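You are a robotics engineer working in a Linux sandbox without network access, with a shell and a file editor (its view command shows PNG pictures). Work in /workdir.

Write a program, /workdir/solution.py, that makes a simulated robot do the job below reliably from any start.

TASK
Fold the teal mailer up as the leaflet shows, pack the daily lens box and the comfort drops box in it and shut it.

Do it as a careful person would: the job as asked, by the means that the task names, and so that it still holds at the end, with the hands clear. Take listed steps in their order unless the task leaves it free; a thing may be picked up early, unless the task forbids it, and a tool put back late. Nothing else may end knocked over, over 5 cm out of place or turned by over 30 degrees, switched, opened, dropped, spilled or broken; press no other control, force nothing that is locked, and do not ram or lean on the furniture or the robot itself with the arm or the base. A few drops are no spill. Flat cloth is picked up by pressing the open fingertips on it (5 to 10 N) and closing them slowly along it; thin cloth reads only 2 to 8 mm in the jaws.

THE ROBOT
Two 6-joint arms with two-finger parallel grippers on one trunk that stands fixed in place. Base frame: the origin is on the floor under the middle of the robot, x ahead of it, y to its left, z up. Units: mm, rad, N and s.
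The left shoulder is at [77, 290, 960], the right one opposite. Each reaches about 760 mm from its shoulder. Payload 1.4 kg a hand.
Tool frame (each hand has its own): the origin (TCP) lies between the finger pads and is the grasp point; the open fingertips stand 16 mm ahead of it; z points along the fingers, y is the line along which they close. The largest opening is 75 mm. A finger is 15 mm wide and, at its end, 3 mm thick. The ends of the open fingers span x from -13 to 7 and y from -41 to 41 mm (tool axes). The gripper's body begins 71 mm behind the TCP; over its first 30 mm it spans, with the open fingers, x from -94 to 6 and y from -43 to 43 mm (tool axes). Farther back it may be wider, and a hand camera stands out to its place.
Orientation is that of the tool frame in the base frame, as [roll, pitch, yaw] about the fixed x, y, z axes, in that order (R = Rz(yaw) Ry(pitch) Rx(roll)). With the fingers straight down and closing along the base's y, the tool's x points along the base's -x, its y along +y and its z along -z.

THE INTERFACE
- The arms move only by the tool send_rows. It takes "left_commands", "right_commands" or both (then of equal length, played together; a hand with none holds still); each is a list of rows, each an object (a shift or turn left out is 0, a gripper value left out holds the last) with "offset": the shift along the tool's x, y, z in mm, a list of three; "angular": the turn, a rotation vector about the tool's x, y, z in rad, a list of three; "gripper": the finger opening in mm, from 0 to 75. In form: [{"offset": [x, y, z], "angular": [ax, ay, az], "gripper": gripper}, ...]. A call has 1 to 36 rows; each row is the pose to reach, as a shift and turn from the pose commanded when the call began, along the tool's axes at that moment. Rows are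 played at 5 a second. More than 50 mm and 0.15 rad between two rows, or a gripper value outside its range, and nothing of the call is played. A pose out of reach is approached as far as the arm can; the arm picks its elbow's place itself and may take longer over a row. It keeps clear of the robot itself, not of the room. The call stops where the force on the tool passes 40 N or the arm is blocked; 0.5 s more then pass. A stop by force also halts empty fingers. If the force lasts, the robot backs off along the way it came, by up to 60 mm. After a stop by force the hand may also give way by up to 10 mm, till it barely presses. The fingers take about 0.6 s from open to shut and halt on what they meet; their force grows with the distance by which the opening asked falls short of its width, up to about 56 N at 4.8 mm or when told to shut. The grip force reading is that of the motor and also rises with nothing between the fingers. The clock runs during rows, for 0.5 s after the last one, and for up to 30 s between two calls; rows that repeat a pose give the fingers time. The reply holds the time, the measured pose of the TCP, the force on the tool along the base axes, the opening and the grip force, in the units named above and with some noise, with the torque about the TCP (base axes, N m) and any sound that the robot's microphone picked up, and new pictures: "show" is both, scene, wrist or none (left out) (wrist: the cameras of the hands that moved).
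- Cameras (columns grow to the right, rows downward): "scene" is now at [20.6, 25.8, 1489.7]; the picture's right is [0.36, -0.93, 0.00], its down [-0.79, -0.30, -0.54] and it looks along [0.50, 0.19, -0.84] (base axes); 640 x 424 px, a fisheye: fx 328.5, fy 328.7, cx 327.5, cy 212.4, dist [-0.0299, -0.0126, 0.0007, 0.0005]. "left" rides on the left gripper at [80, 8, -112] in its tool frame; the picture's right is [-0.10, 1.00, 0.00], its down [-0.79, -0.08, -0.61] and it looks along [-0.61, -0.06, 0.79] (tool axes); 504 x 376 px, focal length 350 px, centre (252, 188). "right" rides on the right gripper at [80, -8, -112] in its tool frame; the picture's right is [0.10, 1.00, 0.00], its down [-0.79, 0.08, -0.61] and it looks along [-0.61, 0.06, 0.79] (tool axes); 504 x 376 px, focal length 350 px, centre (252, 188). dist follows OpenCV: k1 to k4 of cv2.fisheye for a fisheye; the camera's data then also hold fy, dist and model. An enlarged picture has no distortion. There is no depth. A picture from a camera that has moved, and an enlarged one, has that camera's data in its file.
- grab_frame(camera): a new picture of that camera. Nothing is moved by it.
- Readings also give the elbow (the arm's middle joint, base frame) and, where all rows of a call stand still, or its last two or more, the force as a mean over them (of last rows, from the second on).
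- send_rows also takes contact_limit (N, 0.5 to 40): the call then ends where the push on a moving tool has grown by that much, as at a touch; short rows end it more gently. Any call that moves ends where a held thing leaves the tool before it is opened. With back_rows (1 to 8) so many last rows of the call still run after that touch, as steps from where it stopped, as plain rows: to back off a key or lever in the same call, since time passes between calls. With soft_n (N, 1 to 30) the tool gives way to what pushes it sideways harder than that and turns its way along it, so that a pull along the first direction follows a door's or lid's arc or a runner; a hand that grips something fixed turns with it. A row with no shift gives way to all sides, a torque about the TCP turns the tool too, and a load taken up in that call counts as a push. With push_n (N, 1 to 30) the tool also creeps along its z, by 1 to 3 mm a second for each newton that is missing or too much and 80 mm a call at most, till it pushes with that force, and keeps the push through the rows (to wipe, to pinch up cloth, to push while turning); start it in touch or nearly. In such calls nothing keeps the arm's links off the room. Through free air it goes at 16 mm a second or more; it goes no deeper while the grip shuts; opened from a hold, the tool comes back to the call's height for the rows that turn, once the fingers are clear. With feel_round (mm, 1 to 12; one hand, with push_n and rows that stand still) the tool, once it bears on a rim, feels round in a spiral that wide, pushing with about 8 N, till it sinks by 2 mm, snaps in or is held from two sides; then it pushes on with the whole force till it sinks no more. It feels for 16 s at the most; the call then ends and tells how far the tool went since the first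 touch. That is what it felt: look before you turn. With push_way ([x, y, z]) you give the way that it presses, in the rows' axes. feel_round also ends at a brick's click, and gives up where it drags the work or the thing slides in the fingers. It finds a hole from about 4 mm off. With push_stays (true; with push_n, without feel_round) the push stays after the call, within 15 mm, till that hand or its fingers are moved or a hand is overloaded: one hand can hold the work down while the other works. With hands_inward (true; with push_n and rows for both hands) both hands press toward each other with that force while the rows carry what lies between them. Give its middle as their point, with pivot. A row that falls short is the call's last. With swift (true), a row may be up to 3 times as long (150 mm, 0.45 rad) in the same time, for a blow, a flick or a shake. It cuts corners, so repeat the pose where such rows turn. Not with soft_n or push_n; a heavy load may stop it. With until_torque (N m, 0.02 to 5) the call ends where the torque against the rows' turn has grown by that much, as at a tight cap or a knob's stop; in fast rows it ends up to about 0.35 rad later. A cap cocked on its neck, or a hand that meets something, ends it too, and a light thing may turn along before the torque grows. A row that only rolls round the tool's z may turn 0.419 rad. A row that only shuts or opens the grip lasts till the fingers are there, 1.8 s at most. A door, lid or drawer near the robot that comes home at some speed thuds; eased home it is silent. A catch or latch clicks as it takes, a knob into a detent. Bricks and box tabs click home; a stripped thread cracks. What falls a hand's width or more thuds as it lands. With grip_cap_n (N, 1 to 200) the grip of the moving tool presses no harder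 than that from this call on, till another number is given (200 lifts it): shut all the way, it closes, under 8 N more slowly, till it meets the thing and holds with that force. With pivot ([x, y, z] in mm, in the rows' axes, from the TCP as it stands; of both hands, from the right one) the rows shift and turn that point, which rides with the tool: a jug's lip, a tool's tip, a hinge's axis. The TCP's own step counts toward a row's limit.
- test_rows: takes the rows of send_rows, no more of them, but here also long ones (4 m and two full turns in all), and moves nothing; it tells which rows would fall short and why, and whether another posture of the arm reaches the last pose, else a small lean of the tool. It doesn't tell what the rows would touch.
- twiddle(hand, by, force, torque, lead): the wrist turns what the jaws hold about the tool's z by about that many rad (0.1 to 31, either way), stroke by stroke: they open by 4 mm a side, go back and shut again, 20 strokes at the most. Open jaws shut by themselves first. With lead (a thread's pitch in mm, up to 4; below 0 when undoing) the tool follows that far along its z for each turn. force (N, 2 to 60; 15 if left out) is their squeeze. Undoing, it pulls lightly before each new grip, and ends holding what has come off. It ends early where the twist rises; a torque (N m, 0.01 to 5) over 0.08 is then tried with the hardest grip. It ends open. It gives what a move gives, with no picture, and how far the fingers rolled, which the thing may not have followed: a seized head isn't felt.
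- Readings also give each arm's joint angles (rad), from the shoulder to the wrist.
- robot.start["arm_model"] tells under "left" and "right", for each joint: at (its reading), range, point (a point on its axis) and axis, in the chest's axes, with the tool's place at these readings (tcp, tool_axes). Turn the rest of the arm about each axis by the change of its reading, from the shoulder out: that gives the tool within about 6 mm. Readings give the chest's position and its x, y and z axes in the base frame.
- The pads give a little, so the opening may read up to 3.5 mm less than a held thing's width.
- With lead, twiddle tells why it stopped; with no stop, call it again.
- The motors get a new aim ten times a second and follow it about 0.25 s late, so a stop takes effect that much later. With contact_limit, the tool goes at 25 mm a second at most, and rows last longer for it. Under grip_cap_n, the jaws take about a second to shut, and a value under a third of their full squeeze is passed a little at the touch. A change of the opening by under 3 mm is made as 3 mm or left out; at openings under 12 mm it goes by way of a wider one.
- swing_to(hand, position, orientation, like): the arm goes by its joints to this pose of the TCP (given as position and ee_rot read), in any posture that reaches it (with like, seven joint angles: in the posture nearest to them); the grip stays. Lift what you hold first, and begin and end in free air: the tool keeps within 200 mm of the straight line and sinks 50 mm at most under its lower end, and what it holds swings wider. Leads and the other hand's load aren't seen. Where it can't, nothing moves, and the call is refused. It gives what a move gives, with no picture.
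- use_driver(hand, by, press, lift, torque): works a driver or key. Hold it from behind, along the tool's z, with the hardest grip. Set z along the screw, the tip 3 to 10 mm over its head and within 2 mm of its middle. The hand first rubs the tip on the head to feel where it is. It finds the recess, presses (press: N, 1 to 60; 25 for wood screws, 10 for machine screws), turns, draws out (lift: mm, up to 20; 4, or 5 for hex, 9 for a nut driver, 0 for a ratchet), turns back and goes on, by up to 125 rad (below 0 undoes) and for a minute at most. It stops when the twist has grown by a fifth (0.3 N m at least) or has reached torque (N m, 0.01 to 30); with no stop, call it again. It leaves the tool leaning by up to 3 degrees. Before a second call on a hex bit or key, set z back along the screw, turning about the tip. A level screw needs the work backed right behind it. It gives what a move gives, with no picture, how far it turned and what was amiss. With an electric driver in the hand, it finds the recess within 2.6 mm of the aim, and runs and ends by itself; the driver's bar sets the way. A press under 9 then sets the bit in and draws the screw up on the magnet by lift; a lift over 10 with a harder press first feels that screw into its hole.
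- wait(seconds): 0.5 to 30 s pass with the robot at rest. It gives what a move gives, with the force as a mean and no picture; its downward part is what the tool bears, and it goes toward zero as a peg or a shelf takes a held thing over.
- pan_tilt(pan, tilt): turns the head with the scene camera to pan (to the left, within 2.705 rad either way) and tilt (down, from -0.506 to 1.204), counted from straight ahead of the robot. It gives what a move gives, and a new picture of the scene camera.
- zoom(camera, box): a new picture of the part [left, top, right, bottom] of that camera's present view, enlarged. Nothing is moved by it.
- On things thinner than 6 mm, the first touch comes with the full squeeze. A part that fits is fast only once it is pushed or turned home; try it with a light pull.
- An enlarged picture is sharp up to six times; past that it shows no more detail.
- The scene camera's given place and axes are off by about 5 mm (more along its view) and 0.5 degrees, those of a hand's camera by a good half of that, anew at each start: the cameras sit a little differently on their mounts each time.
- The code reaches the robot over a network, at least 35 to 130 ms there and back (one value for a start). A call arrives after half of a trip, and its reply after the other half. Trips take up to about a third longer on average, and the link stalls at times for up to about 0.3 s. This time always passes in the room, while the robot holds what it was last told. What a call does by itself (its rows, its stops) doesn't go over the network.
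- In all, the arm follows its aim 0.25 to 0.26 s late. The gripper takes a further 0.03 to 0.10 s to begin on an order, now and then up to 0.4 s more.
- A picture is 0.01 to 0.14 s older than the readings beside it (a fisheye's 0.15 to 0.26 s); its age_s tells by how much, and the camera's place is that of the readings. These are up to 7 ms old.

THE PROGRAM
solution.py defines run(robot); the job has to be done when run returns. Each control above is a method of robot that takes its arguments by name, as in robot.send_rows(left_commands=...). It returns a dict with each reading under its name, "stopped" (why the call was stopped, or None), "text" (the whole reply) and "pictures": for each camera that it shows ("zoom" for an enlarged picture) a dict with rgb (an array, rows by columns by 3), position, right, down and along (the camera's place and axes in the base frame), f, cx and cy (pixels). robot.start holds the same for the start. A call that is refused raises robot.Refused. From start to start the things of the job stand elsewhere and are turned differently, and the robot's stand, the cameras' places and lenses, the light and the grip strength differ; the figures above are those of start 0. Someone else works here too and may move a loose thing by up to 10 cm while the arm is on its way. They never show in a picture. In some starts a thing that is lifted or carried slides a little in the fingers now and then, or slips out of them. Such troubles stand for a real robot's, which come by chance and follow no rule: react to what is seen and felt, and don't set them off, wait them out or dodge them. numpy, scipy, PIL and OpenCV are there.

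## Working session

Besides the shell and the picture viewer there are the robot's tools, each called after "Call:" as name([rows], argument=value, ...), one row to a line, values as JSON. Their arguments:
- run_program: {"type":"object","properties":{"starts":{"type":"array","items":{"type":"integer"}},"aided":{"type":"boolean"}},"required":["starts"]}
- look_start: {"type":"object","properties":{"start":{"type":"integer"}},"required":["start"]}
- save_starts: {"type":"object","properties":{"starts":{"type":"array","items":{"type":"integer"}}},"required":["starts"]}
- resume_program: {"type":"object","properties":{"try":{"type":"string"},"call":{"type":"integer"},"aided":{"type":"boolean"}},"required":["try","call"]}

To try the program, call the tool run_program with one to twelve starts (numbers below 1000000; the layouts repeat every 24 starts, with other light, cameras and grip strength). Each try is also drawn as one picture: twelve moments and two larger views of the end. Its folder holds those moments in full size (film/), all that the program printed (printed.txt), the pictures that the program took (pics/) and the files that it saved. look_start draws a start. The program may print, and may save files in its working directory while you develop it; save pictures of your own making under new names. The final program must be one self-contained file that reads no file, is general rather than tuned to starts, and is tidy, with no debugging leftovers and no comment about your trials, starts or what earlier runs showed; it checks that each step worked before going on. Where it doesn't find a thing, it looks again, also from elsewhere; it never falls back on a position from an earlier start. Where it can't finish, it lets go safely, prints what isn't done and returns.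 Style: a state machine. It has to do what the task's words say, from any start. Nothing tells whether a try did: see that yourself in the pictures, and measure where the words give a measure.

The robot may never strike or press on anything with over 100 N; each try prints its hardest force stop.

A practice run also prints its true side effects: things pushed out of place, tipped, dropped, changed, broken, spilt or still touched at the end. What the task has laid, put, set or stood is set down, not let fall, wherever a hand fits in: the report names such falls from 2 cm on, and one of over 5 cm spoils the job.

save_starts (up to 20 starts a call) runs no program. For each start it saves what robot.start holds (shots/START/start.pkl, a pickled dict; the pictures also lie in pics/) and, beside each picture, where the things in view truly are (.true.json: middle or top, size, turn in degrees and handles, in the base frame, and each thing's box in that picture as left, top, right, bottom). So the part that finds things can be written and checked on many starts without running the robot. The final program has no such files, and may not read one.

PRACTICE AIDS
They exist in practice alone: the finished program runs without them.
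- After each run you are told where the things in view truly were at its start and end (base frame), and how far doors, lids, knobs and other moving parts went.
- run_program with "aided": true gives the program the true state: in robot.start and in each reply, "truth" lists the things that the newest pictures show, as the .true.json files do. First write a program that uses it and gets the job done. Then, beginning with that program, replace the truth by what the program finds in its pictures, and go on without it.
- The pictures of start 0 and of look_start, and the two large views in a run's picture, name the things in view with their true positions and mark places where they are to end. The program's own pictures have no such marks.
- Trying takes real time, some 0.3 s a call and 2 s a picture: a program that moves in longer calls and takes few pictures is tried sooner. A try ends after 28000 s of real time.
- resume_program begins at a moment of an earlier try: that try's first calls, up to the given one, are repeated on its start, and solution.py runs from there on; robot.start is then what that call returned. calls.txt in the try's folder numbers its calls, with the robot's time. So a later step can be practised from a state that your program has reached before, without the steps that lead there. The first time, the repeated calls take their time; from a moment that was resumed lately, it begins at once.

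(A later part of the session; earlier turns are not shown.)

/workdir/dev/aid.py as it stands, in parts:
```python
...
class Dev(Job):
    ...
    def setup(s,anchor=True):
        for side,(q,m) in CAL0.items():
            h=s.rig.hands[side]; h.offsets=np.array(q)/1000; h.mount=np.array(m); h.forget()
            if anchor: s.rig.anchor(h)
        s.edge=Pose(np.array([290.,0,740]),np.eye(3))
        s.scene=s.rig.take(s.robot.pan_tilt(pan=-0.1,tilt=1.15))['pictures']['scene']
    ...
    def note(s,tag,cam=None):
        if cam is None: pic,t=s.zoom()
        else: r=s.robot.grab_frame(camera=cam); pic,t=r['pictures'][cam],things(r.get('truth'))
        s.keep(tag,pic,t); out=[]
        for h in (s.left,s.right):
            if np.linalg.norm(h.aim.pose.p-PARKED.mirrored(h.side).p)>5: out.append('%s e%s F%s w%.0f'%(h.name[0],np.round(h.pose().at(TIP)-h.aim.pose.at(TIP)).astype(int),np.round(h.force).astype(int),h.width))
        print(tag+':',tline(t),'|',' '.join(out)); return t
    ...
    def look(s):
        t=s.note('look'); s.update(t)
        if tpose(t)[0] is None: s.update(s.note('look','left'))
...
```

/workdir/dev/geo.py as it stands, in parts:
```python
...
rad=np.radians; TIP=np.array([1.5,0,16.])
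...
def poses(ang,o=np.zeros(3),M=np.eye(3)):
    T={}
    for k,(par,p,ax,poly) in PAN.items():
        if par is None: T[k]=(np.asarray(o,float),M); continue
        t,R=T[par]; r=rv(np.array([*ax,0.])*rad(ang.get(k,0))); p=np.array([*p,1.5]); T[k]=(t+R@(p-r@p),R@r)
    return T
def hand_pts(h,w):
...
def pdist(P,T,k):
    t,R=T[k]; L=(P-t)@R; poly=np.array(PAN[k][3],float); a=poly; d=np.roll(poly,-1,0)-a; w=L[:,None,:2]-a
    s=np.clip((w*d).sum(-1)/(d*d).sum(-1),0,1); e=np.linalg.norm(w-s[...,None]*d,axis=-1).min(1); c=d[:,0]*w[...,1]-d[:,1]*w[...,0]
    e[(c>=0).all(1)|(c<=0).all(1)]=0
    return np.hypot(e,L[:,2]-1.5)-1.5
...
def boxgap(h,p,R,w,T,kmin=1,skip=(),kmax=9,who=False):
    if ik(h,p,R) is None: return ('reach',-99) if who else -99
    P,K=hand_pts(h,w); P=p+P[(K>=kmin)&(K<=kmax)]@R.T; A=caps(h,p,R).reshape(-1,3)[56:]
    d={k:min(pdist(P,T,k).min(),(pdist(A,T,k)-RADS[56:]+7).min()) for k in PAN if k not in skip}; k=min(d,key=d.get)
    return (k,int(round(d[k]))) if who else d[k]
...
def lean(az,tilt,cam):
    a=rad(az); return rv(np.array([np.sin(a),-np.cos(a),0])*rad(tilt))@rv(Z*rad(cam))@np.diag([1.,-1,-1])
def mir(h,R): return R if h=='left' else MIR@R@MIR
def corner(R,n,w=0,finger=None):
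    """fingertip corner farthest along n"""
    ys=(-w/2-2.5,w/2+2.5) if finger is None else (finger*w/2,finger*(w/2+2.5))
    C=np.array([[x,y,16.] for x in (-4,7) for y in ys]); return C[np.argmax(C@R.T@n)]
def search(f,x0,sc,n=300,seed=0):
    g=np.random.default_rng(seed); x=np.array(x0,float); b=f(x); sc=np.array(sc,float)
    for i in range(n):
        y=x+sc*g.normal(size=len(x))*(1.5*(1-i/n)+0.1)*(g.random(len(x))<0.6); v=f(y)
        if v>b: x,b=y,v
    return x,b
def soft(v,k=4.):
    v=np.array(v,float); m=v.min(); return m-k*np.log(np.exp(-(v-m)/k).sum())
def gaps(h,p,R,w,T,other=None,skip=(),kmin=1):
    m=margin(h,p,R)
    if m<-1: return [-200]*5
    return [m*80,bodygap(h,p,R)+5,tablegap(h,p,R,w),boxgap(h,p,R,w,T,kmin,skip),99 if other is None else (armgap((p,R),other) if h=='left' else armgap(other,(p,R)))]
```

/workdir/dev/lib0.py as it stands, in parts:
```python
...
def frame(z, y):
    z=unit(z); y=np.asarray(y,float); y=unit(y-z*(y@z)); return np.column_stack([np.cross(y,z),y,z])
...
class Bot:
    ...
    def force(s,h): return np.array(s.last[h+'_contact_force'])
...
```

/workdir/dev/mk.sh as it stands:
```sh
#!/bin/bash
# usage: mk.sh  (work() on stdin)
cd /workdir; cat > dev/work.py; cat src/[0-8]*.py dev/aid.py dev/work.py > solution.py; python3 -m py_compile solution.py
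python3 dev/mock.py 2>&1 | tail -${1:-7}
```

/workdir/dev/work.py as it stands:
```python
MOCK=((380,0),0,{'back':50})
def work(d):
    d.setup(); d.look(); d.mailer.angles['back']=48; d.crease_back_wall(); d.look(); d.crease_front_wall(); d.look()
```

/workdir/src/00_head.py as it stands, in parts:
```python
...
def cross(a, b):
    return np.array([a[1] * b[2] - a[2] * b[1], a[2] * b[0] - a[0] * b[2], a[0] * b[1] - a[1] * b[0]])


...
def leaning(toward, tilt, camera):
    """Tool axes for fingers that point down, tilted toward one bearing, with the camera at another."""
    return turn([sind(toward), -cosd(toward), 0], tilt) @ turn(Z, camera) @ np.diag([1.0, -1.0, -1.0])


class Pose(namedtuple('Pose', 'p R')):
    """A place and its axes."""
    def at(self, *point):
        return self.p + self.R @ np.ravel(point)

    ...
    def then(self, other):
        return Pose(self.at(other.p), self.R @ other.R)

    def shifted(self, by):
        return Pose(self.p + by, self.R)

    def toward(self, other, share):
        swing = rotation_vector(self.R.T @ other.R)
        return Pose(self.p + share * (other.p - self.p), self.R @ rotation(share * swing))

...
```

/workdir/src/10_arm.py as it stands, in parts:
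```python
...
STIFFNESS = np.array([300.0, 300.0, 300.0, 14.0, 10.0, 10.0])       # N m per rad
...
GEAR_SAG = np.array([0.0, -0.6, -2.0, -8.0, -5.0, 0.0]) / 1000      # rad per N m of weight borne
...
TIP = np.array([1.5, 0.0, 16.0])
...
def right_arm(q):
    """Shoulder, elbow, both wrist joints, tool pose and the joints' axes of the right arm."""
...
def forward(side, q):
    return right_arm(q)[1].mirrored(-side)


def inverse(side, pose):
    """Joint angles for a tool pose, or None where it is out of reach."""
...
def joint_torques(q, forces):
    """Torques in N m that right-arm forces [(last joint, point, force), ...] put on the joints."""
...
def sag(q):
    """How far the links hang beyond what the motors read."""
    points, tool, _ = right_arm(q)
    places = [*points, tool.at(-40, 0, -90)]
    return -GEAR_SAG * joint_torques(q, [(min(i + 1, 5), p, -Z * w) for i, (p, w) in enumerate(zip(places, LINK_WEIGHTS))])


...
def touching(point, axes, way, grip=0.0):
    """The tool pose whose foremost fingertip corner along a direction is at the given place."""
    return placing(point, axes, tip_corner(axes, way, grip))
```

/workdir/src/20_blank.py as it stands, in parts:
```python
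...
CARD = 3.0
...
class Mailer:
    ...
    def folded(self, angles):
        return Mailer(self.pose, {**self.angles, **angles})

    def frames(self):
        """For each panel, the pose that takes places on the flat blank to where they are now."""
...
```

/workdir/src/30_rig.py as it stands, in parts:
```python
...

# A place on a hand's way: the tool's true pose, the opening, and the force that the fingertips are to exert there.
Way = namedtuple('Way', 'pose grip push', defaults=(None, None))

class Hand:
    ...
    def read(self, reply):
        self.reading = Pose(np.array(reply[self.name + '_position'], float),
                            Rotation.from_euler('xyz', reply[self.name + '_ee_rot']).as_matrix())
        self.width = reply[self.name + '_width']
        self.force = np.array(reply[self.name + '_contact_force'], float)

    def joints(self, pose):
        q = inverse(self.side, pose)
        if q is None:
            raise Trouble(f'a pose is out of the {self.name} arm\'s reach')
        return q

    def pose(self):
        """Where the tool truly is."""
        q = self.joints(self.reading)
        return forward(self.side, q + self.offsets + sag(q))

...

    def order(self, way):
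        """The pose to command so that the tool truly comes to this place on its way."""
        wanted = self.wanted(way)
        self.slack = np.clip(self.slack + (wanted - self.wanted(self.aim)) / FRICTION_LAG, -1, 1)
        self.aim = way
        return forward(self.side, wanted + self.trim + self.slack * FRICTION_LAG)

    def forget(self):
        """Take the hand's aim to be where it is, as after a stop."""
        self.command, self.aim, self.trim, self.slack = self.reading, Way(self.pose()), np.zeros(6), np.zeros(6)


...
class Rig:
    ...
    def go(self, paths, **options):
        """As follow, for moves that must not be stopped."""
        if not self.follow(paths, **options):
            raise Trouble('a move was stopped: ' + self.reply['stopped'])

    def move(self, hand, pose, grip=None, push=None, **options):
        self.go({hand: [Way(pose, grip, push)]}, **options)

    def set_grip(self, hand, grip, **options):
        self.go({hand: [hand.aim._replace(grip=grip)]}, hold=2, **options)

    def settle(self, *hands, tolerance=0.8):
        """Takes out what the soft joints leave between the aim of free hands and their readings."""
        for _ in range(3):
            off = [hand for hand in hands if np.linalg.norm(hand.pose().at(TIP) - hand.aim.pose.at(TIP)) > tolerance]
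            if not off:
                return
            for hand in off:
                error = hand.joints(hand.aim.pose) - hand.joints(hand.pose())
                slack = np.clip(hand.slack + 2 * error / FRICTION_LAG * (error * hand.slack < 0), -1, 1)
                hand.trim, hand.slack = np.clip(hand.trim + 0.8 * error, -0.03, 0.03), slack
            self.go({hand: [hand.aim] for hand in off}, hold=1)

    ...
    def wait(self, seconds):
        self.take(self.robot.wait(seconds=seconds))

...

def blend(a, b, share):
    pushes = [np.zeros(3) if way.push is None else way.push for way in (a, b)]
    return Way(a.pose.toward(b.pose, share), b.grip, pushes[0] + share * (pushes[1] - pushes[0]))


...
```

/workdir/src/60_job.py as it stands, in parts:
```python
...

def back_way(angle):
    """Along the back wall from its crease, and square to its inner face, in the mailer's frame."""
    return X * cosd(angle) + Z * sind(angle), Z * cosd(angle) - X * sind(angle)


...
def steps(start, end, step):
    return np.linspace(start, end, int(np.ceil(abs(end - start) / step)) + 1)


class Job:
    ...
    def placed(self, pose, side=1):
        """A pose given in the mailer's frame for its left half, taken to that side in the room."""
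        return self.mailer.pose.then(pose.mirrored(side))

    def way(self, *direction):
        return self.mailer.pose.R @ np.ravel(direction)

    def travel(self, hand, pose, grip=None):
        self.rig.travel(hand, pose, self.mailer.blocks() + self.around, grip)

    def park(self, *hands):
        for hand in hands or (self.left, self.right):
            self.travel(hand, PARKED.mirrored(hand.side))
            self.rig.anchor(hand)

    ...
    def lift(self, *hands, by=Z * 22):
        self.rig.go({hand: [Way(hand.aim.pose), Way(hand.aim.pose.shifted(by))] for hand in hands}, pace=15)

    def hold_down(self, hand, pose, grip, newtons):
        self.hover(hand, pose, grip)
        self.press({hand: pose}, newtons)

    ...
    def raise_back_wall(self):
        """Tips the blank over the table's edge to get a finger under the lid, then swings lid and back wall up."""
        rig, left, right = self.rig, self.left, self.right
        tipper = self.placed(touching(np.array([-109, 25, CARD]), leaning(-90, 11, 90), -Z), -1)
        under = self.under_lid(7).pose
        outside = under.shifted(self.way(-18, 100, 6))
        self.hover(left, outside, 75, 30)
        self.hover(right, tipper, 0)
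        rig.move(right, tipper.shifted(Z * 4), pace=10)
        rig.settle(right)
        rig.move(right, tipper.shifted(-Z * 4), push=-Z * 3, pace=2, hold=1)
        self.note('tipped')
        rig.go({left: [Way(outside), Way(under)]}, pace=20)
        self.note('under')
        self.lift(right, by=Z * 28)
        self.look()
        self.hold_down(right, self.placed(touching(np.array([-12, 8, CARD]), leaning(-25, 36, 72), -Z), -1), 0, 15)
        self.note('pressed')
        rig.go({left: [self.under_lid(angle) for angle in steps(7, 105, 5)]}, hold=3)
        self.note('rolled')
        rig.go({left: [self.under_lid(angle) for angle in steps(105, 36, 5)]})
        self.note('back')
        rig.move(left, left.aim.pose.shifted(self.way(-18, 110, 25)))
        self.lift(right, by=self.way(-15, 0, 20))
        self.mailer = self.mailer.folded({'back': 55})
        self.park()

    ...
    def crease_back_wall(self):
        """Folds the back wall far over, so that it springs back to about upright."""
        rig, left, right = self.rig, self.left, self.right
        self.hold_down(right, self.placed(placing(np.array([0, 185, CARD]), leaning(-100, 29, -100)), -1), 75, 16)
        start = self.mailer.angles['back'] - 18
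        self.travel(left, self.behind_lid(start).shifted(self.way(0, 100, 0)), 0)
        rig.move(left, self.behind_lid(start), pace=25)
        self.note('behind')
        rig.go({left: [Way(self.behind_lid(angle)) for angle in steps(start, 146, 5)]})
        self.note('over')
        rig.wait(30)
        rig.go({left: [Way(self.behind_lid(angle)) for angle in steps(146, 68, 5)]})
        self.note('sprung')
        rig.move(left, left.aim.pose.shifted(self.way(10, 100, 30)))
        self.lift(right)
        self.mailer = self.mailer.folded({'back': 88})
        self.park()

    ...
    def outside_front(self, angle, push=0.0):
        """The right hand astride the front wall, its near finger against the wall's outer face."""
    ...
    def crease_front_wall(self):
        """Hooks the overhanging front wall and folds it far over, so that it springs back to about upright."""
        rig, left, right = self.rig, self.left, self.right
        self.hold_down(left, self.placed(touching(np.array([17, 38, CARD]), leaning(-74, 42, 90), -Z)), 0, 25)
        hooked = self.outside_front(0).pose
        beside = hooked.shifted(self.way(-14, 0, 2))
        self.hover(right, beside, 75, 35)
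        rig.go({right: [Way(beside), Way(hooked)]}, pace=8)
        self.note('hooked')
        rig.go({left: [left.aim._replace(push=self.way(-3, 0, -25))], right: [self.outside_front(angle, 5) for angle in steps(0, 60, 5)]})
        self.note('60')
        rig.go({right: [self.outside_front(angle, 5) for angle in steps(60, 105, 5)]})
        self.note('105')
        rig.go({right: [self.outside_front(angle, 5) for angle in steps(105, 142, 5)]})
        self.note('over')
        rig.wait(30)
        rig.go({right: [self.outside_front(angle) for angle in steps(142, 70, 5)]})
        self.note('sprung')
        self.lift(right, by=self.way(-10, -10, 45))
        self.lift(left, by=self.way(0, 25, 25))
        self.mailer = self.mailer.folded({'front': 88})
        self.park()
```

Call:
resume_program(try="runs/022_start0", call=119, aided=true)

```text
start 0: the program ran to its end; ended at 247 s after 76 calls; force stops 0; side effects: none; picture: runs/024_start0/film.png
truly, at the start (base frame, mm): teal mailer middle [461.0, -58.0, 741.0], turned -86.0 degrees; daily lens box middle [450.0, 282.0, 750.0], turned 140.0 degrees; teal mailer inside top [465.0, -57.0, 743.0], turned -86.0 degrees; comfort drops box middle [468.0, -362.0, 749.0], turned -164.0 degrees; teal mailer left front ear middle [370.0, 45.0, 741.0], turned to -0.0 degrees (shut 90.0, open 0.0); teal mailer left inner wall middle [448.0, 131.0, 741.0], turned to 0.0 degrees (shut 90.0, open 0.0); teal mailer left wall top middle [450.0, 97.0, 741.0], turned to 0.0 degrees (shut 90.0, open 0.0); teal mailer left outer wall middle [453.0, 62.0, 741.0], turned to -0.0 degrees (shut 90.0, open 0.0); teal mailer front wall middle [376.0, -63.0, 741.0], turned to 0.0 degrees (shut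 90.0, open 0.0); teal mailer left back ear middle [537.0, 56.0, 741.0], turned to 0.0 degrees (shut 90.0, open 0.0); mailing box middle [617.0, -518.0, 770.0], turned 155.0 degrees; teal mailer back wall middle [546.0, -52.0, 741.0], turned to -0.0 degrees (shut 90.0, open 0.0); teal mailer right front ear middle [384.0, -172.0, 741.0], turned to -0.0 degrees (shut 90.0, open 0.0); teal mailer left lid wing middle [623.0, 53.0, 741.0], turned to 0.0 degrees (shut 90.0, open 0.0); teal mailer right inner wall middle [473.0, -246.0, 741.0], turned to 0.0 degrees (shut 90.0, open 0.0); teal mailer right outer wall middle [469.0, -177.0, 741.0], turned to -0.0 degrees (shut 90.0, open 0.0)
truly, at the end (base frame, mm): teal mailer middle [379.0, 2.0, 741.0], turned -89.0 degrees; daily lens box middle [450.0, 282.0, 750.0], turned 140.0 degrees; teal mailer inside top [383.0, 2.0, 743.0], turned -89.0 degrees; comfort drops box middle [468.0, -362.0, 749.0], turned -164.0 degrees; teal mailer left inner wall middle [376.0, 191.0, 742.0], turned to 0.0 degrees (shut 90.0, open 0.0); teal mailer right inner wall middle [382.0, -187.0, 742.0], turned to 0.2 degrees (shut 90.0, open 0.0); teal mailer left wall top middle [377.0, 157.0, 742.0], turned to 0.1 degrees (shut 90.0, open 0.0); teal mailer right wall top middle [381.0, -153.0, 742.0], turned to -0.2 degrees (shut 90.0, open 0.0); teal mailer left front ear middle [309.0, 110.0, 768.0], turned to 0.0 degrees (shut 90.0, open 0.0); teal mailer right front ear middle [312.0, -108.0, 768.0], turned to 1.3 degrees (shut 90.0, open 0.0); teal mailer left lid wing middle [452.0, 103.0, 855.0], turned to 4.1 degrees (shut 90.0, open 0.0); teal mailer left outer wall middle [377.0, 122.0, 742.0], turned to 0.0 degrees (shut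 90.0, open 0.0); teal mailer right lid wing middle [457.0, -97.0, 855.0], turned to 0.0 degrees (shut 90.0, open 0.0); teal mailer right outer wall middle [381.0, -118.0, 742.0], turned to 0.0 degrees (shut 90.0, open 0.0); teal mailer left back ear middle [438.0, 112.0, 771.0], turned to -1.1 degrees (shut 90.0, open 0.0); teal mailer right back ear middle [441.0, -106.0, 771.0], turned to -1.1 degrees (shut 90.0, open 0.0)
truly, parts that move: teal mailer left front ear turns from 90 (shut) to 0 (open) degrees: -0 at the start, -0 to -0 on the way, 0 at the end; teal mailer left inner wall turns from 90 (shut) to 0 (open) degrees: 0 at the start, 0 to 0 on the way, 0 at the end; teal mailer left wall top turns from 90 (shut) to 0 (open) degrees: 0 at the start, 0 to 0.1 on the way, 0.1 at the end; teal mailer left outer wall turns from 90 (shut) to 0 (open) degrees: -0 at the start, -0.1 to -0 on the way, 0 at the end; teal mailer front wall turns from 90 (shut) to 0 (open) degrees: 0 at the start, 0 to 104.8 on the way, 61.1 at the end; teal mailer left back ear turns from 90 (shut) to 0 (open) degrees: 0 at the start, -1.2 to 0 on the way, -1.1 at the end; teal mailer back wall turns from 90 (shut) to 0 (open) degrees: -0 at the start, -0 to 80.1 on the way, 78.4 at the end; teal mailer right front ear turns from 90 (shut) to 0 (open) degrees: -0 at the start, -0 to 2.5 on the way, 1.3 at the end
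look: M(382,-1,741) y0 t0  | 
behind: M(382,-1,746) y0 t3 Ro=3 back=47 Rfe=2 | l e[ 0  3 -1] F[ 2  2 -1] w0 r e[-2 -1 -1] F[ 2 -1 23] w75
over: M(382,-1,742) y0 t0 Lw=4 lid=12 Rbe=-2 | l e[1 0 3] F[1 1 4] w0 r e[-2 -1 -1] F[ 2 -2 23] w75
sprung: M(382,-1,742) y0 t0 Lw=4 back=80 | l e[ 0  0 -1] F[-5 -1  1] w0 r e[-2 -1 -1] F[ 1  0 24] w75
look: M(382,-1,741) y0 t0 Lw=4 | 
hooked: M(382,-1,741) y0 t0 back=80 Lw=4 | l e[ -9  10 -14] F[ 0 -3 25] w0 r e[ 1 -1  1] F[-1 -1  3] w75
60: M(382,-1,741) y0 t0 front=63 back=80 Lw=4 | l e[-11   9 -14] F[ 5 -4 22] w0 r e[8 1 5] F[-2  2 -8] w75
105: M(382,-1,741) y0 t0 front=104 back=80 Lw=4 | l e[-11   9 -14] F[ 7 -4 22] w0 r e[ 5 -2  3] F[-9 -4  6] w40
over: M(383,-1,741) y0 t0 front=105 back=79 Lw=4 | l e[-12   9 -14] F[ 6 -4 22] w0 r e[-25   1  -4] F[-11   0   9] w31
sprung: M(383,-1,741) y1 t0 front=63 back=79 Lw=4 | l e[-12   9 -14] F[ 5 -3 23] w0 r e[-1 -1 -1] F[ 2  2 -1] w66
look: M(379,2,741) y1 t0 Lw=4 |
```

```bash
cd /workdir; cat > /tmp/t.py <<'EOF'
exec(''.join(open(f'/workdir/src/{f}.py').read() for f in ('00_head','10_arm','20_blank','30_rig')))
np.set_printoptions(precision=1,suppress=True)
o=Pose(np.array([382,0,740.]),np.eye(3))
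P=o.then(touching(np.array([17, 38, CARD]), leaning(-74, 42, 90), -Z)); q=inverse(1,P); fl=np.array([1,-1,1])
t=joint_torques(q,[(6,P.at(TIP)*fl,-25*Z)]); print(t, forward(1,q-GEAR_SAG*t).at(TIP)-P.at(TIP), forward(1,q+t/STIFFNESS).at(TIP)-P.at(TIP))
for F in (X,Y,Z):
    t=joint_torques(q,[(6,P.at(TIP)*fl,F*fl)]); print(forward(1,q+t/STIFFNESS).at(TIP)-P.at(TIP))
EOF
python3 /tmp/t.py
```

```text
[ 0.  10.2  6.5  2.9  1.1  0.2] [-9.9  7.1 -8.6] [-46.7  50.3 -39.3]
[ 5.  -0.   1.7]
[-0.1  3.5 -1.9]
[ 1.7 -1.9  1.9]
```

```bash
cd /workdir; python3 - <<'EOF'
s=open('src/30_rig.py').read()
old=s[s.index('    def pose(self):'):s.index('    def order(self, way):')]
new='''    def torques(self, q, push):
        """What the joints bear while the fingertips exert a force."""
        return joint_torques(q, [(6, right_arm(q)[1].at(TIP), push * [1, -self.side, 1])])

    def pose(self):
        """Where the tool truly is."""
        q = self.joints(self.reading)
        flex = 0 if self.aim is None else GEAR_SAG * self.torques(q, self.aim.push)
        return forward(self.side, q + self.offsets + sag(q) + flex)

    def lag(self):
        """From where the fingertips are to where they should be."""
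        return self.aim.pose.at(TIP) - self.pose().at(TIP)

    def compliance(self):
        """The fingertips' give in mm per N."""
        q = self.joints(self.aim.pose)
        levers = np.array([self.torques(q, way) for way in (X, Y, Z)])
        return 1000 * levers * (1 / STIFFNESS - GEAR_SAG) @ levers.T

    def wanted(self, way):
        """The joint aims that would hold the tool at this place on its way, but for friction."""
        q = self.joints(way.pose)
        return q - self.offsets - sag(q) + self.torques(q, way.push) * (1 / STIFFNESS - GEAR_SAG)

'''
s=s.replace(old,new)
s=s.replace("defaults=(None, None))","defaults=(None, NO_PUSH))").replace("# A place on a hand's way","NO_PUSH = np.zeros(3)\n\n# A place on a hand's way")
s=s.replace("def move(self, hand, pose, grip=None, push=None,","def move(self, hand, pose, grip=None, push=NO_PUSH,")
s=s.replace("""    pushes = [np.zeros(3) if way.push is None else way.push for way in (a, b)]
    return Way(a.pose.toward(b.pose, share), b.grip, pushes[0] + share * (pushes[1] - pushes[0]))""","""    return Way(a.pose.toward(b.pose, share), b.grip, a.push + share * (b.push - a.push))""")
s=s.replace("        self.command, self.aim, self.trim, self.slack = self.reading, Way(self.pose()), np.zeros(6), np.zeros(6)","        self.aim = None\n        self.command, self.aim, self.trim, self.slack = self.reading, Way(self.pose()), np.zeros(6), np.zeros(6)")
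s=s.replace("if np.linalg.norm(hand.pose().at(TIP) - hand.aim.pose.at(TIP)) > tolerance]","if np.linalg.norm(hand.lag()) > tolerance]")
s=s.replace('''    def set_grip(self''','''    def strive(self, hand, path, limit, stride=2):
        """Takes a hand along a path against a load, pushing the harder the more it lags, up to a limit in N."""
        extra = np.zeros(3)
        for first in range(0, len(path) + 2 * stride, stride):
            if first >= len(path) and np.linalg.norm(hand.lag()) < 1.5:
                break
            ways = path[min(first, len(path) - 1):first + stride]
            self.go({hand: [way._replace(push=capped(way.push + extra, limit)) for way in ways]})
            extra = hand.aim.push - ways[-1].push + 0.7 * np.linalg.solve(hand.compliance() + 0.8 * np.eye(3), hand.lag())

    def ease(self, hand, path, **options):
        """Takes a hand along a path while its push fades away."""
        shares = np.clip(np.linspace(1, -0.4, len(path)), 0, 1)
        self.go({hand: [way._replace(push=hand.aim.push * share) for way, share in zip(path, shares)]}, **options)

    def set_grip(self''')
s=s.replace('''def blend(a, b, share):''','''def capped(vector, limit):
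    return vector * limit / max(np.linalg.norm(vector), limit)


def blend(a, b, share):''')
open('src/30_rig.py','w').write(s)
s=open('src/60_job.py').read()
a=s.index("        rig.go({left: [left.aim._replace(push=self.way(-3, 0, -25))]"); b=s.index("        self.note('sprung')\n        self.lift(right, by=self.way(-10")
s=s[:a]+'''        rig.go({left: [left.aim._replace(push=self.way(-3, 0, -25))],
                right: [self.outside_front(angle, min(angle / 6, 4)) for angle in steps(0, 50, 5)]})
        rig.strive(right, [self.outside_front(angle, 5) for angle in steps(55, 140, 5)], 13)
        self.note('over')
        rig.wait(12)
        rig.ease(right, [self.outside_front(angle) for angle in steps(140, 70, 5)])
'''+s[b:]
s=s.replace("rig.wait(30)","rig.wait(12)")
open('src/60_job.py','w').write(s)
s=open('dev/aid.py').read()
s=s.replace("np.round(h.force).astype(int),h.width))","np.round(h.force).astype(int),h.width)+('' if not h.aim.push.any() else ' P%s'%np.round(h.aim.push).astype(int)))")
open('dev/aid.py','w').write(s)
EOF
cat > /tmp/t.py <<'EOF'
exec(open('/workdir/dev/geo.py').read())
o=np.array([380,0,740.])
def earp(back,phi,r,z,R,wall=80):
    key='Lb' if back else 'Lf'; T=poses({'B':wall,'F':wall,key:phi,'Lw':4},o); t,M=T[key]
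    x=t+M@np.array([(54+z)*(1 if back else -1),85+r,0]); n=M[:,2]
    return x-R@corner(R,n),T,key
Rp=mir('right',lean(-80,40,90)); A=(o+[0,-25,3]-Rp@corner(Rp,-Z),Rp)
print('presser',np.round(gaps('right',*A,0,poses({'B':85,'F':85,'Rf':80,'Rb':80},o),skip=('base',))))
for back in (0,1):
  prev=None
  for phi,z in ((0,16),(40,18),(80,22),(115,26),(150,28)):
    def f(x,show=False):
        R=lean(*x); p,T,key=earp(back,phi,41,z,R,83); g=gaps('left',p,R,0,T,A,skip=(key,),kmin=0)
        P,K=hand_pts('left',0); sel=P[:,2]<-3; e=pdist(p+P[sel]@R.T,T,key).min(); g[3]=boxgap('left',p,R,0,T,1,(key,)); g.append(e*4+4)
        if show: print(back,phi,x.round(),np.round(g),boxgap('left',p,R,0,T,1,(key,),who=True))
        return soft(np.minimum(g,30))-(0 if prev is None else 0.05*np.abs(x-prev).sum())
    c=[search(f,x0,[12,6,15],70) for x0 in ([prev] if prev is not None else [])+[[-90,48,90],[-90,58,180],[-80,48,60]][:3 if prev is None else 1]]
    x=max(c,key=lambda c:c[1])[0]; f(x,True); prev=x
EOF
dev/mk.sh <<'EOF'
MOCK=((380,0),0,{'back':80})
def work(d):
    d.setup(); d.look(); d.mailer.angles['back']=80; d.crease_front_wall(); d.look()
EOF
grep -E "swing" runs/024_start0/calls.txt | tr '\n' ';'; time python3 /tmp/t.py
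```

```text
mock ok 61 calls 44 s; cpu 0.6
1 1.3 s swing_to;2 2.1 s swing_to;7 7.0 s swing_to;10 9.5 s swing_to;69 53.7 s swing_to;72 57.4 s swing_to;116 97.7 s swing_to;119 103.5 s swing_to;120 104.3 s swing_to;121 105.1 s swing_to;154 168.7 s swing_to;157 172.4 s swing_to;191 241.3 s swing_to;194 246.7 s swing_to;presser [ 74. 154.  35.   8.  99.]
0 0 [-66.  53. 198.] [ 32.  46.  32.  31. 149.  31.] ('Li', 31)
0 40 [-66.  53. 198.] [ 40.  64.  37.  34. 131.  42.] ('Lo', 34)
0 80 [-66.  53. 198.] [ 49.  83.  43.  38. 107.  58.] ('Lw', 38)
0 115 [-66.  55. 208.] [46. 78. 37. 30. 83. 47.] ('F', 30)
0 150 [-74.  54. 188.] [53. 77. 46. 14. 67. 23.] ('F', 14)
1 0 [-89.  57. 153.] [ 44. 217.  30.  30. 150.  28.] ('Li', 30)
1 40 [-88.  58. 161.] [ 43. 181.  33.  30. 133.  41.] ('Li', 30)
1 80 [-49.  63. 184.] [ 32.  81.  33.  30. 108.  50.] ('Lw', 30)
1 115 [-40.  62. 186.] [30. 64. 38. 25. 83. 64.] ('Lw', 25)
1 150 [-32.  60. 176.] [38. 64. 23. 19. 66. 48.] ('Lf', 19)
real	0m24.656s
user	0m24.759s
sys	0m0.036s
```

```bash
cd /workdir; sed -i "s/T=poses({'B':wall,'F':wall,key:phi,'Lw':4},o)/T=poses({'B':wall,'F':wall,'Lb':85,key:phi,'Lw':4},o)/; s/for back in (0,1):/for back in (0,):/; s/o+\[0,-25,3\]/o+[0,-5,3]/; s/\[\[-90,48,90\],\[-90,58,180\],\[-80,48,60\]\]\[:3 if prev is None else 1\]/[[-90,45,90],[-70,45,110]]/" /tmp/t.py; python3 /tmp/t.py
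```

```text
presser [ 78. 153.  35.   8.  99.]
0 0 [-32.  36.  76.] [25. 27. 44. 25. 70. 26.] ('F', 25)
0 40 [-69.  44.  63.] [30. 79. 41. 32. 94. 30.] ('F', 32)
0 80 [-85.  54.  57.] [ 33. 119.  31.  28.  88.  32.] ('F', 28)
0 115 [-81.  50. 113.] [ 58. 149.  30.  25.  61.  30.] ('Lb', 25)
0 150 [-103.   45.   87.] [ 62. 172.  44.  22.  33.  29.] ('F', 22)
```

Call:
resume_program(try="runs/024_start0", call=157, aided=true)

```text
start 0: the program ran to its end; ended at 206 s after 40 calls; force stops 1, the hardest at 40 N; side effects: order mailer is still touched; order mailer front is still touched; picture: runs/025_start0/film.png
truly, at the start (base frame, mm): teal mailer middle [461.0, -58.0, 741.0], turned -86.0 degrees; daily lens box middle [450.0, 282.0, 750.0], turned 140.0 degrees; teal mailer inside top [465.0, -57.0, 743.0], turned -86.0 degrees; comfort drops box middle [468.0, -362.0, 749.0], turned -164.0 degrees; teal mailer left front ear middle [370.0, 45.0, 741.0], turned to -0.0 degrees (shut 90.0, open 0.0); teal mailer left inner wall middle [448.0, 131.0, 741.0], turned to 0.0 degrees (shut 90.0, open 0.0); teal mailer left wall top middle [450.0, 97.0, 741.0], turned to 0.0 degrees (shut 90.0, open 0.0); teal mailer left outer wall middle [453.0, 62.0, 741.0], turned to -0.0 degrees (shut 90.0, open 0.0); teal mailer front wall middle [376.0, -63.0, 741.0], turned to 0.0 degrees (shut 90.0, open 0.0); teal mailer left back ear middle [537.0, 56.0, 741.0], turned to 0.0 degrees (shut 90.0, open 0.0); mailing box middle [617.0, -518.0, 770.0], turned 155.0 degrees; teal mailer back wall middle [546.0, -52.0, 741.0], turned to -0.0 degrees (shut 90.0, open 0.0); teal mailer right front ear middle [384.0, -172.0, 741.0], turned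 to -0.0 degrees (shut 90.0, open 0.0); teal mailer left lid wing middle [623.0, 53.0, 741.0], turned to 0.0 degrees (shut 90.0, open 0.0); teal mailer right inner wall middle [473.0, -246.0, 741.0], turned to 0.0 degrees (shut 90.0, open 0.0); teal mailer right outer wall middle [469.0, -177.0, 741.0], turned to -0.0 degrees (shut 90.0, open 0.0)
truly, at the end (base frame, mm): teal mailer middle [394.0, 2.0, 741.0], turned -81.0 degrees; daily lens box middle [450.0, 282.0, 750.0], turned 140.0 degrees; teal mailer inside top [398.0, 3.0, 743.0], turned -81.0 degrees; comfort drops box middle [468.0, -362.0, 749.0], turned -164.0 degrees; teal mailer front wall middle [352.0, -5.0, 771.0], turned to 111.6 degrees (shut 90.0, open 0.0); teal mailer back wall middle [454.0, 11.0, 772.0], turned to 77.8 degrees (shut 90.0, open 0.0); teal mailer left outer wall middle [375.0, 120.0, 742.0], turned to 0.1 degrees (shut 90.0, open 0.0); teal mailer left back ear middle [437.0, 119.0, 771.0], turned to -1.1 degrees (shut 90.0, open 0.0); teal mailer left front ear middle [334.0, 103.0, 770.0], turned to -1.0 degrees (shut 90.0, open 0.0); teal mailer right front ear middle [369.0, -112.0, 769.0], turned to 1.3 degrees (shut 90.0, open 0.0); teal mailer left wall top middle [370.0, 155.0, 742.0], turned to 0.1 degrees (shut 90.0, open 0.0); teal mailer right outer wall middle [413.0, -117.0, 742.0], turned to 0.1 degrees (shut 90.0, open 0.0); teal mailer right back ear middle [471.0, -96.0, 771.0], turned to -1.1 degrees (shut 90.0, open 0.0); teal mailer lid middle [471.0, 14.0, 855.0], turned to 1.0 degrees (shut 90.0, open 0.0); teal mailer left lid wing middle [453.0, 113.0, 855.0], turned to 4.1 degrees (shut 90.0, open 0.0); teal mailer left inner wall middle [365.0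, 189.0, 742.0], turned to 0.0 degrees (shut 90.0, open 0.0)
truly, parts that move: teal mailer left front ear turns from 90 (shut) to 0 (open) degrees: -0 at the start, -3 to -0 on the way, -1 at the end; teal mailer left inner wall turns from 90 (shut) to 0 (open) degrees: 0 at the start, 0 to 0 on the way, 0 at the end; teal mailer left wall top turns from 90 (shut) to 0 (open) degrees: 0 at the start, 0 to 0.1 on the way, 0.1 at the end; teal mailer left outer wall turns from 90 (shut) to 0 (open) degrees: -0 at the start, -0.1 to 0.2 on the way, 0.1 at the end; teal mailer front wall turns from 90 (shut) to 0 (open) degrees: 0 at the start, 0 to 115.2 on the way, 111.6 at the end; teal mailer left back ear turns from 90 (shut) to 0 (open) degrees: 0 at the start, -1.2 to 0 on the way, -1.1 at the end; teal mailer back wall turns from 90 (shut) to 0 (open) degrees: -0 at the start, -0 to 80.1 on the way, 77.8 at the end; teal mailer right front ear turns from 90 (shut) to 0 (open) degrees: -0 at the start, -0 to 2.5 on the way, 1.3 at the end
look: M(382,-1,741) y0 t0 Lw=4 | 
hooked: M(382,-1,741) y0 t0 back=80 Lw=4 | l e[-1  4 -6] F[ 1 -3 24] w0 P[  0   0 -25] r e[ 1 -1  2] F[-2 -1  2] w75
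ERR [('work', 788), ('crease_front_wall', 706), ('strive', 426), ('go', 414)] Trouble('a move was stopped: stopped in row 1 (left hand): the force on the tool passed its limit at 40 N (the readings are from after the stop); the commanded pose is now the measured one')
err: M(394,2,741) y9 t0 front=112 back=78 Lw=4 | l e[12  0  6] F[ 0  5 12] w0 P[ -3   0 -25] r e[0 0 0] F[-2 -2  3] w30
```

```bash
cd /workdir; ls runs/025_start0/film; python3 -c "
from PIL import Image; im=Image.open('runs/025_start0/film.png'); print(im.size)"; tail -22 runs/025_start0/calls.txt | tr '\n' ';'
```

```text
00_103s.png
01_109s.png
02_116s.png
03_127s.png
04_158s.png
05_168s.png
06_168s.png
07_175s.png
08_184s.png
09_194s.png
10_206s.png
11_206s.png
(1280, 1000)
176 194.4 s send_rows;177 194.4 s test_rows;178 195.5 s send_rows;179 195.6 s test_rows;180 196.6 s send_rows;181 196.7 s test_rows;182 197.7 s send_rows;183 197.8 s test_rows;184 198.8 s send_rows;185 198.9 s test_rows;186 199.9 s send_rows;187 200.0 s test_rows;188 201.0 s send_rows;189 201.1 s test_rows;190 202.1 s send_rows;191 202.2 s test_rows;192 203.2 s send_rows;193 203.3 s test_rows;194 204.3 s send_rows;195 204.4 s test_rows;196 205.7 s send_rows;197 205.8 s zoom;
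```

View /workdir/runs/025_start0/film.png

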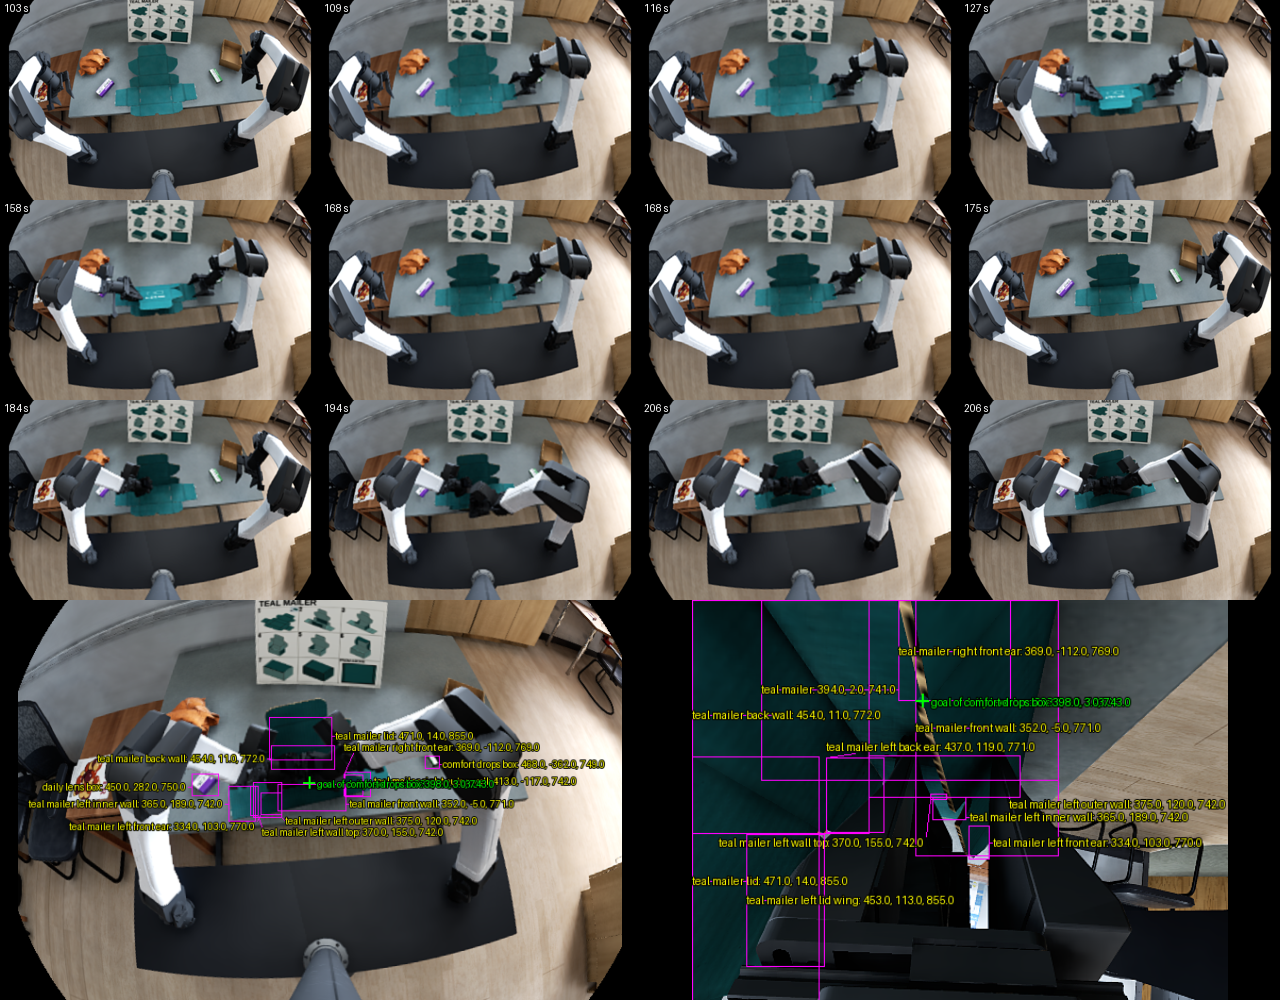

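```bash
cd /workdir; cat > /tmp/t.py <<'EOF'
exec(open('/workdir/dev/geo.py').read())
o=np.array([380,0,740.])
def Fp(th,t,be,w,v,D):
    a=rad(th); r=-X*np.cos(a)+Z*np.sin(a); n=X*np.sin(a)+Z*np.cos(a); e=rad(90-t); k=X*np.cos(e)-Z*np.sin(e)
    R=frame(k*np.cos(rad(be))+Y*np.sin(rad(be)),np.cross(Y,k)); P=o+[-54,v,1.5]+62*r-1.5*n+D*(k if th<90-t else -r)
    return P-R@[7,w/2,16],R
for pu,pv,args in ((18,30,(-105,38,75)),(18,30,(-112,38,68)),(18,22,(-112,40,68)),(18,30,(-112,38,85))):
  R=lean(*args); A=(o+[pu,pv,3]-R@corner(R,-Z),R); a=[];b=[]
  for th in range(30,146,8):
    k=[np.interp(th,[30,60,90,120,145],r) for r in ([30, 28, 20, 15, 10], [25, 30, 34, 36, 36], [75, 75, 50, 30, 30], [18, 18, 14, 10, 9])]
    P=Fp(th,k[0],k[1],k[2],-22,k[3]); T=poses({'B':52,'lid':0,'F':th,'Lw':5},o)
    a.append(gaps('right',*P,k[2],T,A,skip=('F',),kmin=0)); b.append(gaps('left',*A,0,T,skip=('base',)))
  print(pu,pv,args,np.min(a,0).round(),np.min(b,0).round(),np.array(b)[-6:,3].round())
EOF
python3 /tmp/t.py
```

```text
18 30 (-105, 38, 75) [48. 42. 57. 32. 10.] [ 64. 208.  37.  18.  99.] [25. 25. 23. 22. 22. 18.]
18 30 (-112, 38, 68) [48. 42. 57. 32. 13.] [ 52. 208.  37.  20.  99.] [22. 22. 22. 22. 22. 20.]
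18 22 (-112, 40, 68) [48. 42. 57. 32. 10.] [ 52. 210.  36.  15.  99.] [15. 15. 15. 15. 15. 15.]
18 30 (-112, 38, 85) [48. 42. 57. 32. 13.] [ 70. 213.  35.  18.  99.] [19. 19. 19. 19. 19. 18.]
```

```bash
cd /workdir; python3 - <<'EOF'
s=open('src/60_job.py').read()
s=s.replace("np.array([17, 38, CARD]), leaning(-74, 42, 90)","np.array([17, 36, CARD]), leaning(-110, 39, 75)")
s=s.replace("self.mailer.folded({'front': 88})","self.mailer.folded({'front': 80})").replace("self.mailer.folded({'back': 88})","self.mailer.folded({'back': 80})").replace("self.mailer.folded({'back': 55})","self.mailer.folded({'back': 48})")
s=s.rstrip()+'''

    # ------------------------------------------------------------ ears

    def on_panel(self, name, angles, u, v, axes):
        """The pose in which the fingertips touch a place on the outer face of a panel, folded to the given angles."""
        frame = self.mailer.folded(angles).frames()[name]
        return touching(frame.at(u, v, 0), axes, frame.R[:, 2]), frame.R[:, 2]

    def behind_ear(self, wall, side, angle, push=0.0):
        lean = (np.interp(angle, [0, 40, 80, 115, 150], row) for row in EAR_LEANS[wall])
        axes = self.placed(Pose(np.zeros(3), leaning(*lean)), side).R
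        ear, u = (wall + ' ear', side), (54 + np.interp(angle, [0, 150], [16, 28])) * (1 if wall == 'back' else -1)
        pose, inward = self.on_panel(ear, {ear: angle, wall: 86}, u, 126 * side, axes)
        return Way(pose, 0, inward * push)

    def crease_ears(self, side):
        """Folds both ears of a side far in, so that they spring back to about square."""
        rig, worker, holder = self.rig, self.rig.hands[side], self.rig.hands[-side]
        self.hold_down(holder, self.placed(touching(np.array([0, 8, CARD]), leaning(-85, 40, 92), -Z), -side), 0, 22)
        for wall in ('back', 'front'):
            start = self.behind_ear(wall, side, -22).pose
            self.travel(worker, start.shifted(self.way(0, 25 * side, 12)), 0)
            rig.move(worker, start, pace=15)
            self.note(wall + ' ear')
            rig.go({worker: [self.behind_ear(wall, side, angle, np.clip(angle / 8, 0, 2.5)) for angle in steps(-22, 60, 8)]})
            self.note('60')
            rig.strive(worker, [self.behind_ear(wall, side, angle, 2.5) for angle in steps(66, 150, 7)], 7, stride=3)
            self.note('over')
            rig.wait(6)
            rig.ease(worker, [self.behind_ear(wall, side, angle) for angle in steps(150, 60, 8)])
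            self.lift(worker, by=self.way(-8, 25 * side, 25))
            self.mailer = self.mailer.folded({(wall + ' ear', side): 85})
            self.note('sprung')
        self.lift(holder, by=self.way(0, -20 * side, 30))
        self.park()


'''
s=s.replace('''

def back_way''','''
# How the left hand leans (toward, tilt, camera) while it pushes an ear to 0, 40, 80, 115 and 150 degrees.
EAR_LEANS = {'back': ([-89, -88, -55, -42, -34], [57, 58, 62, 62, 60], [153, 161, 182, 184, 178]),
             'front': ([-55, -69, -82, -90, -100], [42, 45, 49, 48, 46], [68, 66, 72, 85, 87])}


def back_way''')
open('src/60_job.py','w').write(s)
EOF
dev/mk.sh <<'EOF'
MOCK=((380,0),0,{'back':48})
def work(d):
    d.setup(); d.look(); d.mailer.angles['back']=48; d.crease_front_wall(); d.look(); d.crease_back_wall(); d.look(); d.crease_ears(1); d.look()
EOF
```

```text
mock ok 171 calls 129 s; cpu 1.7
```

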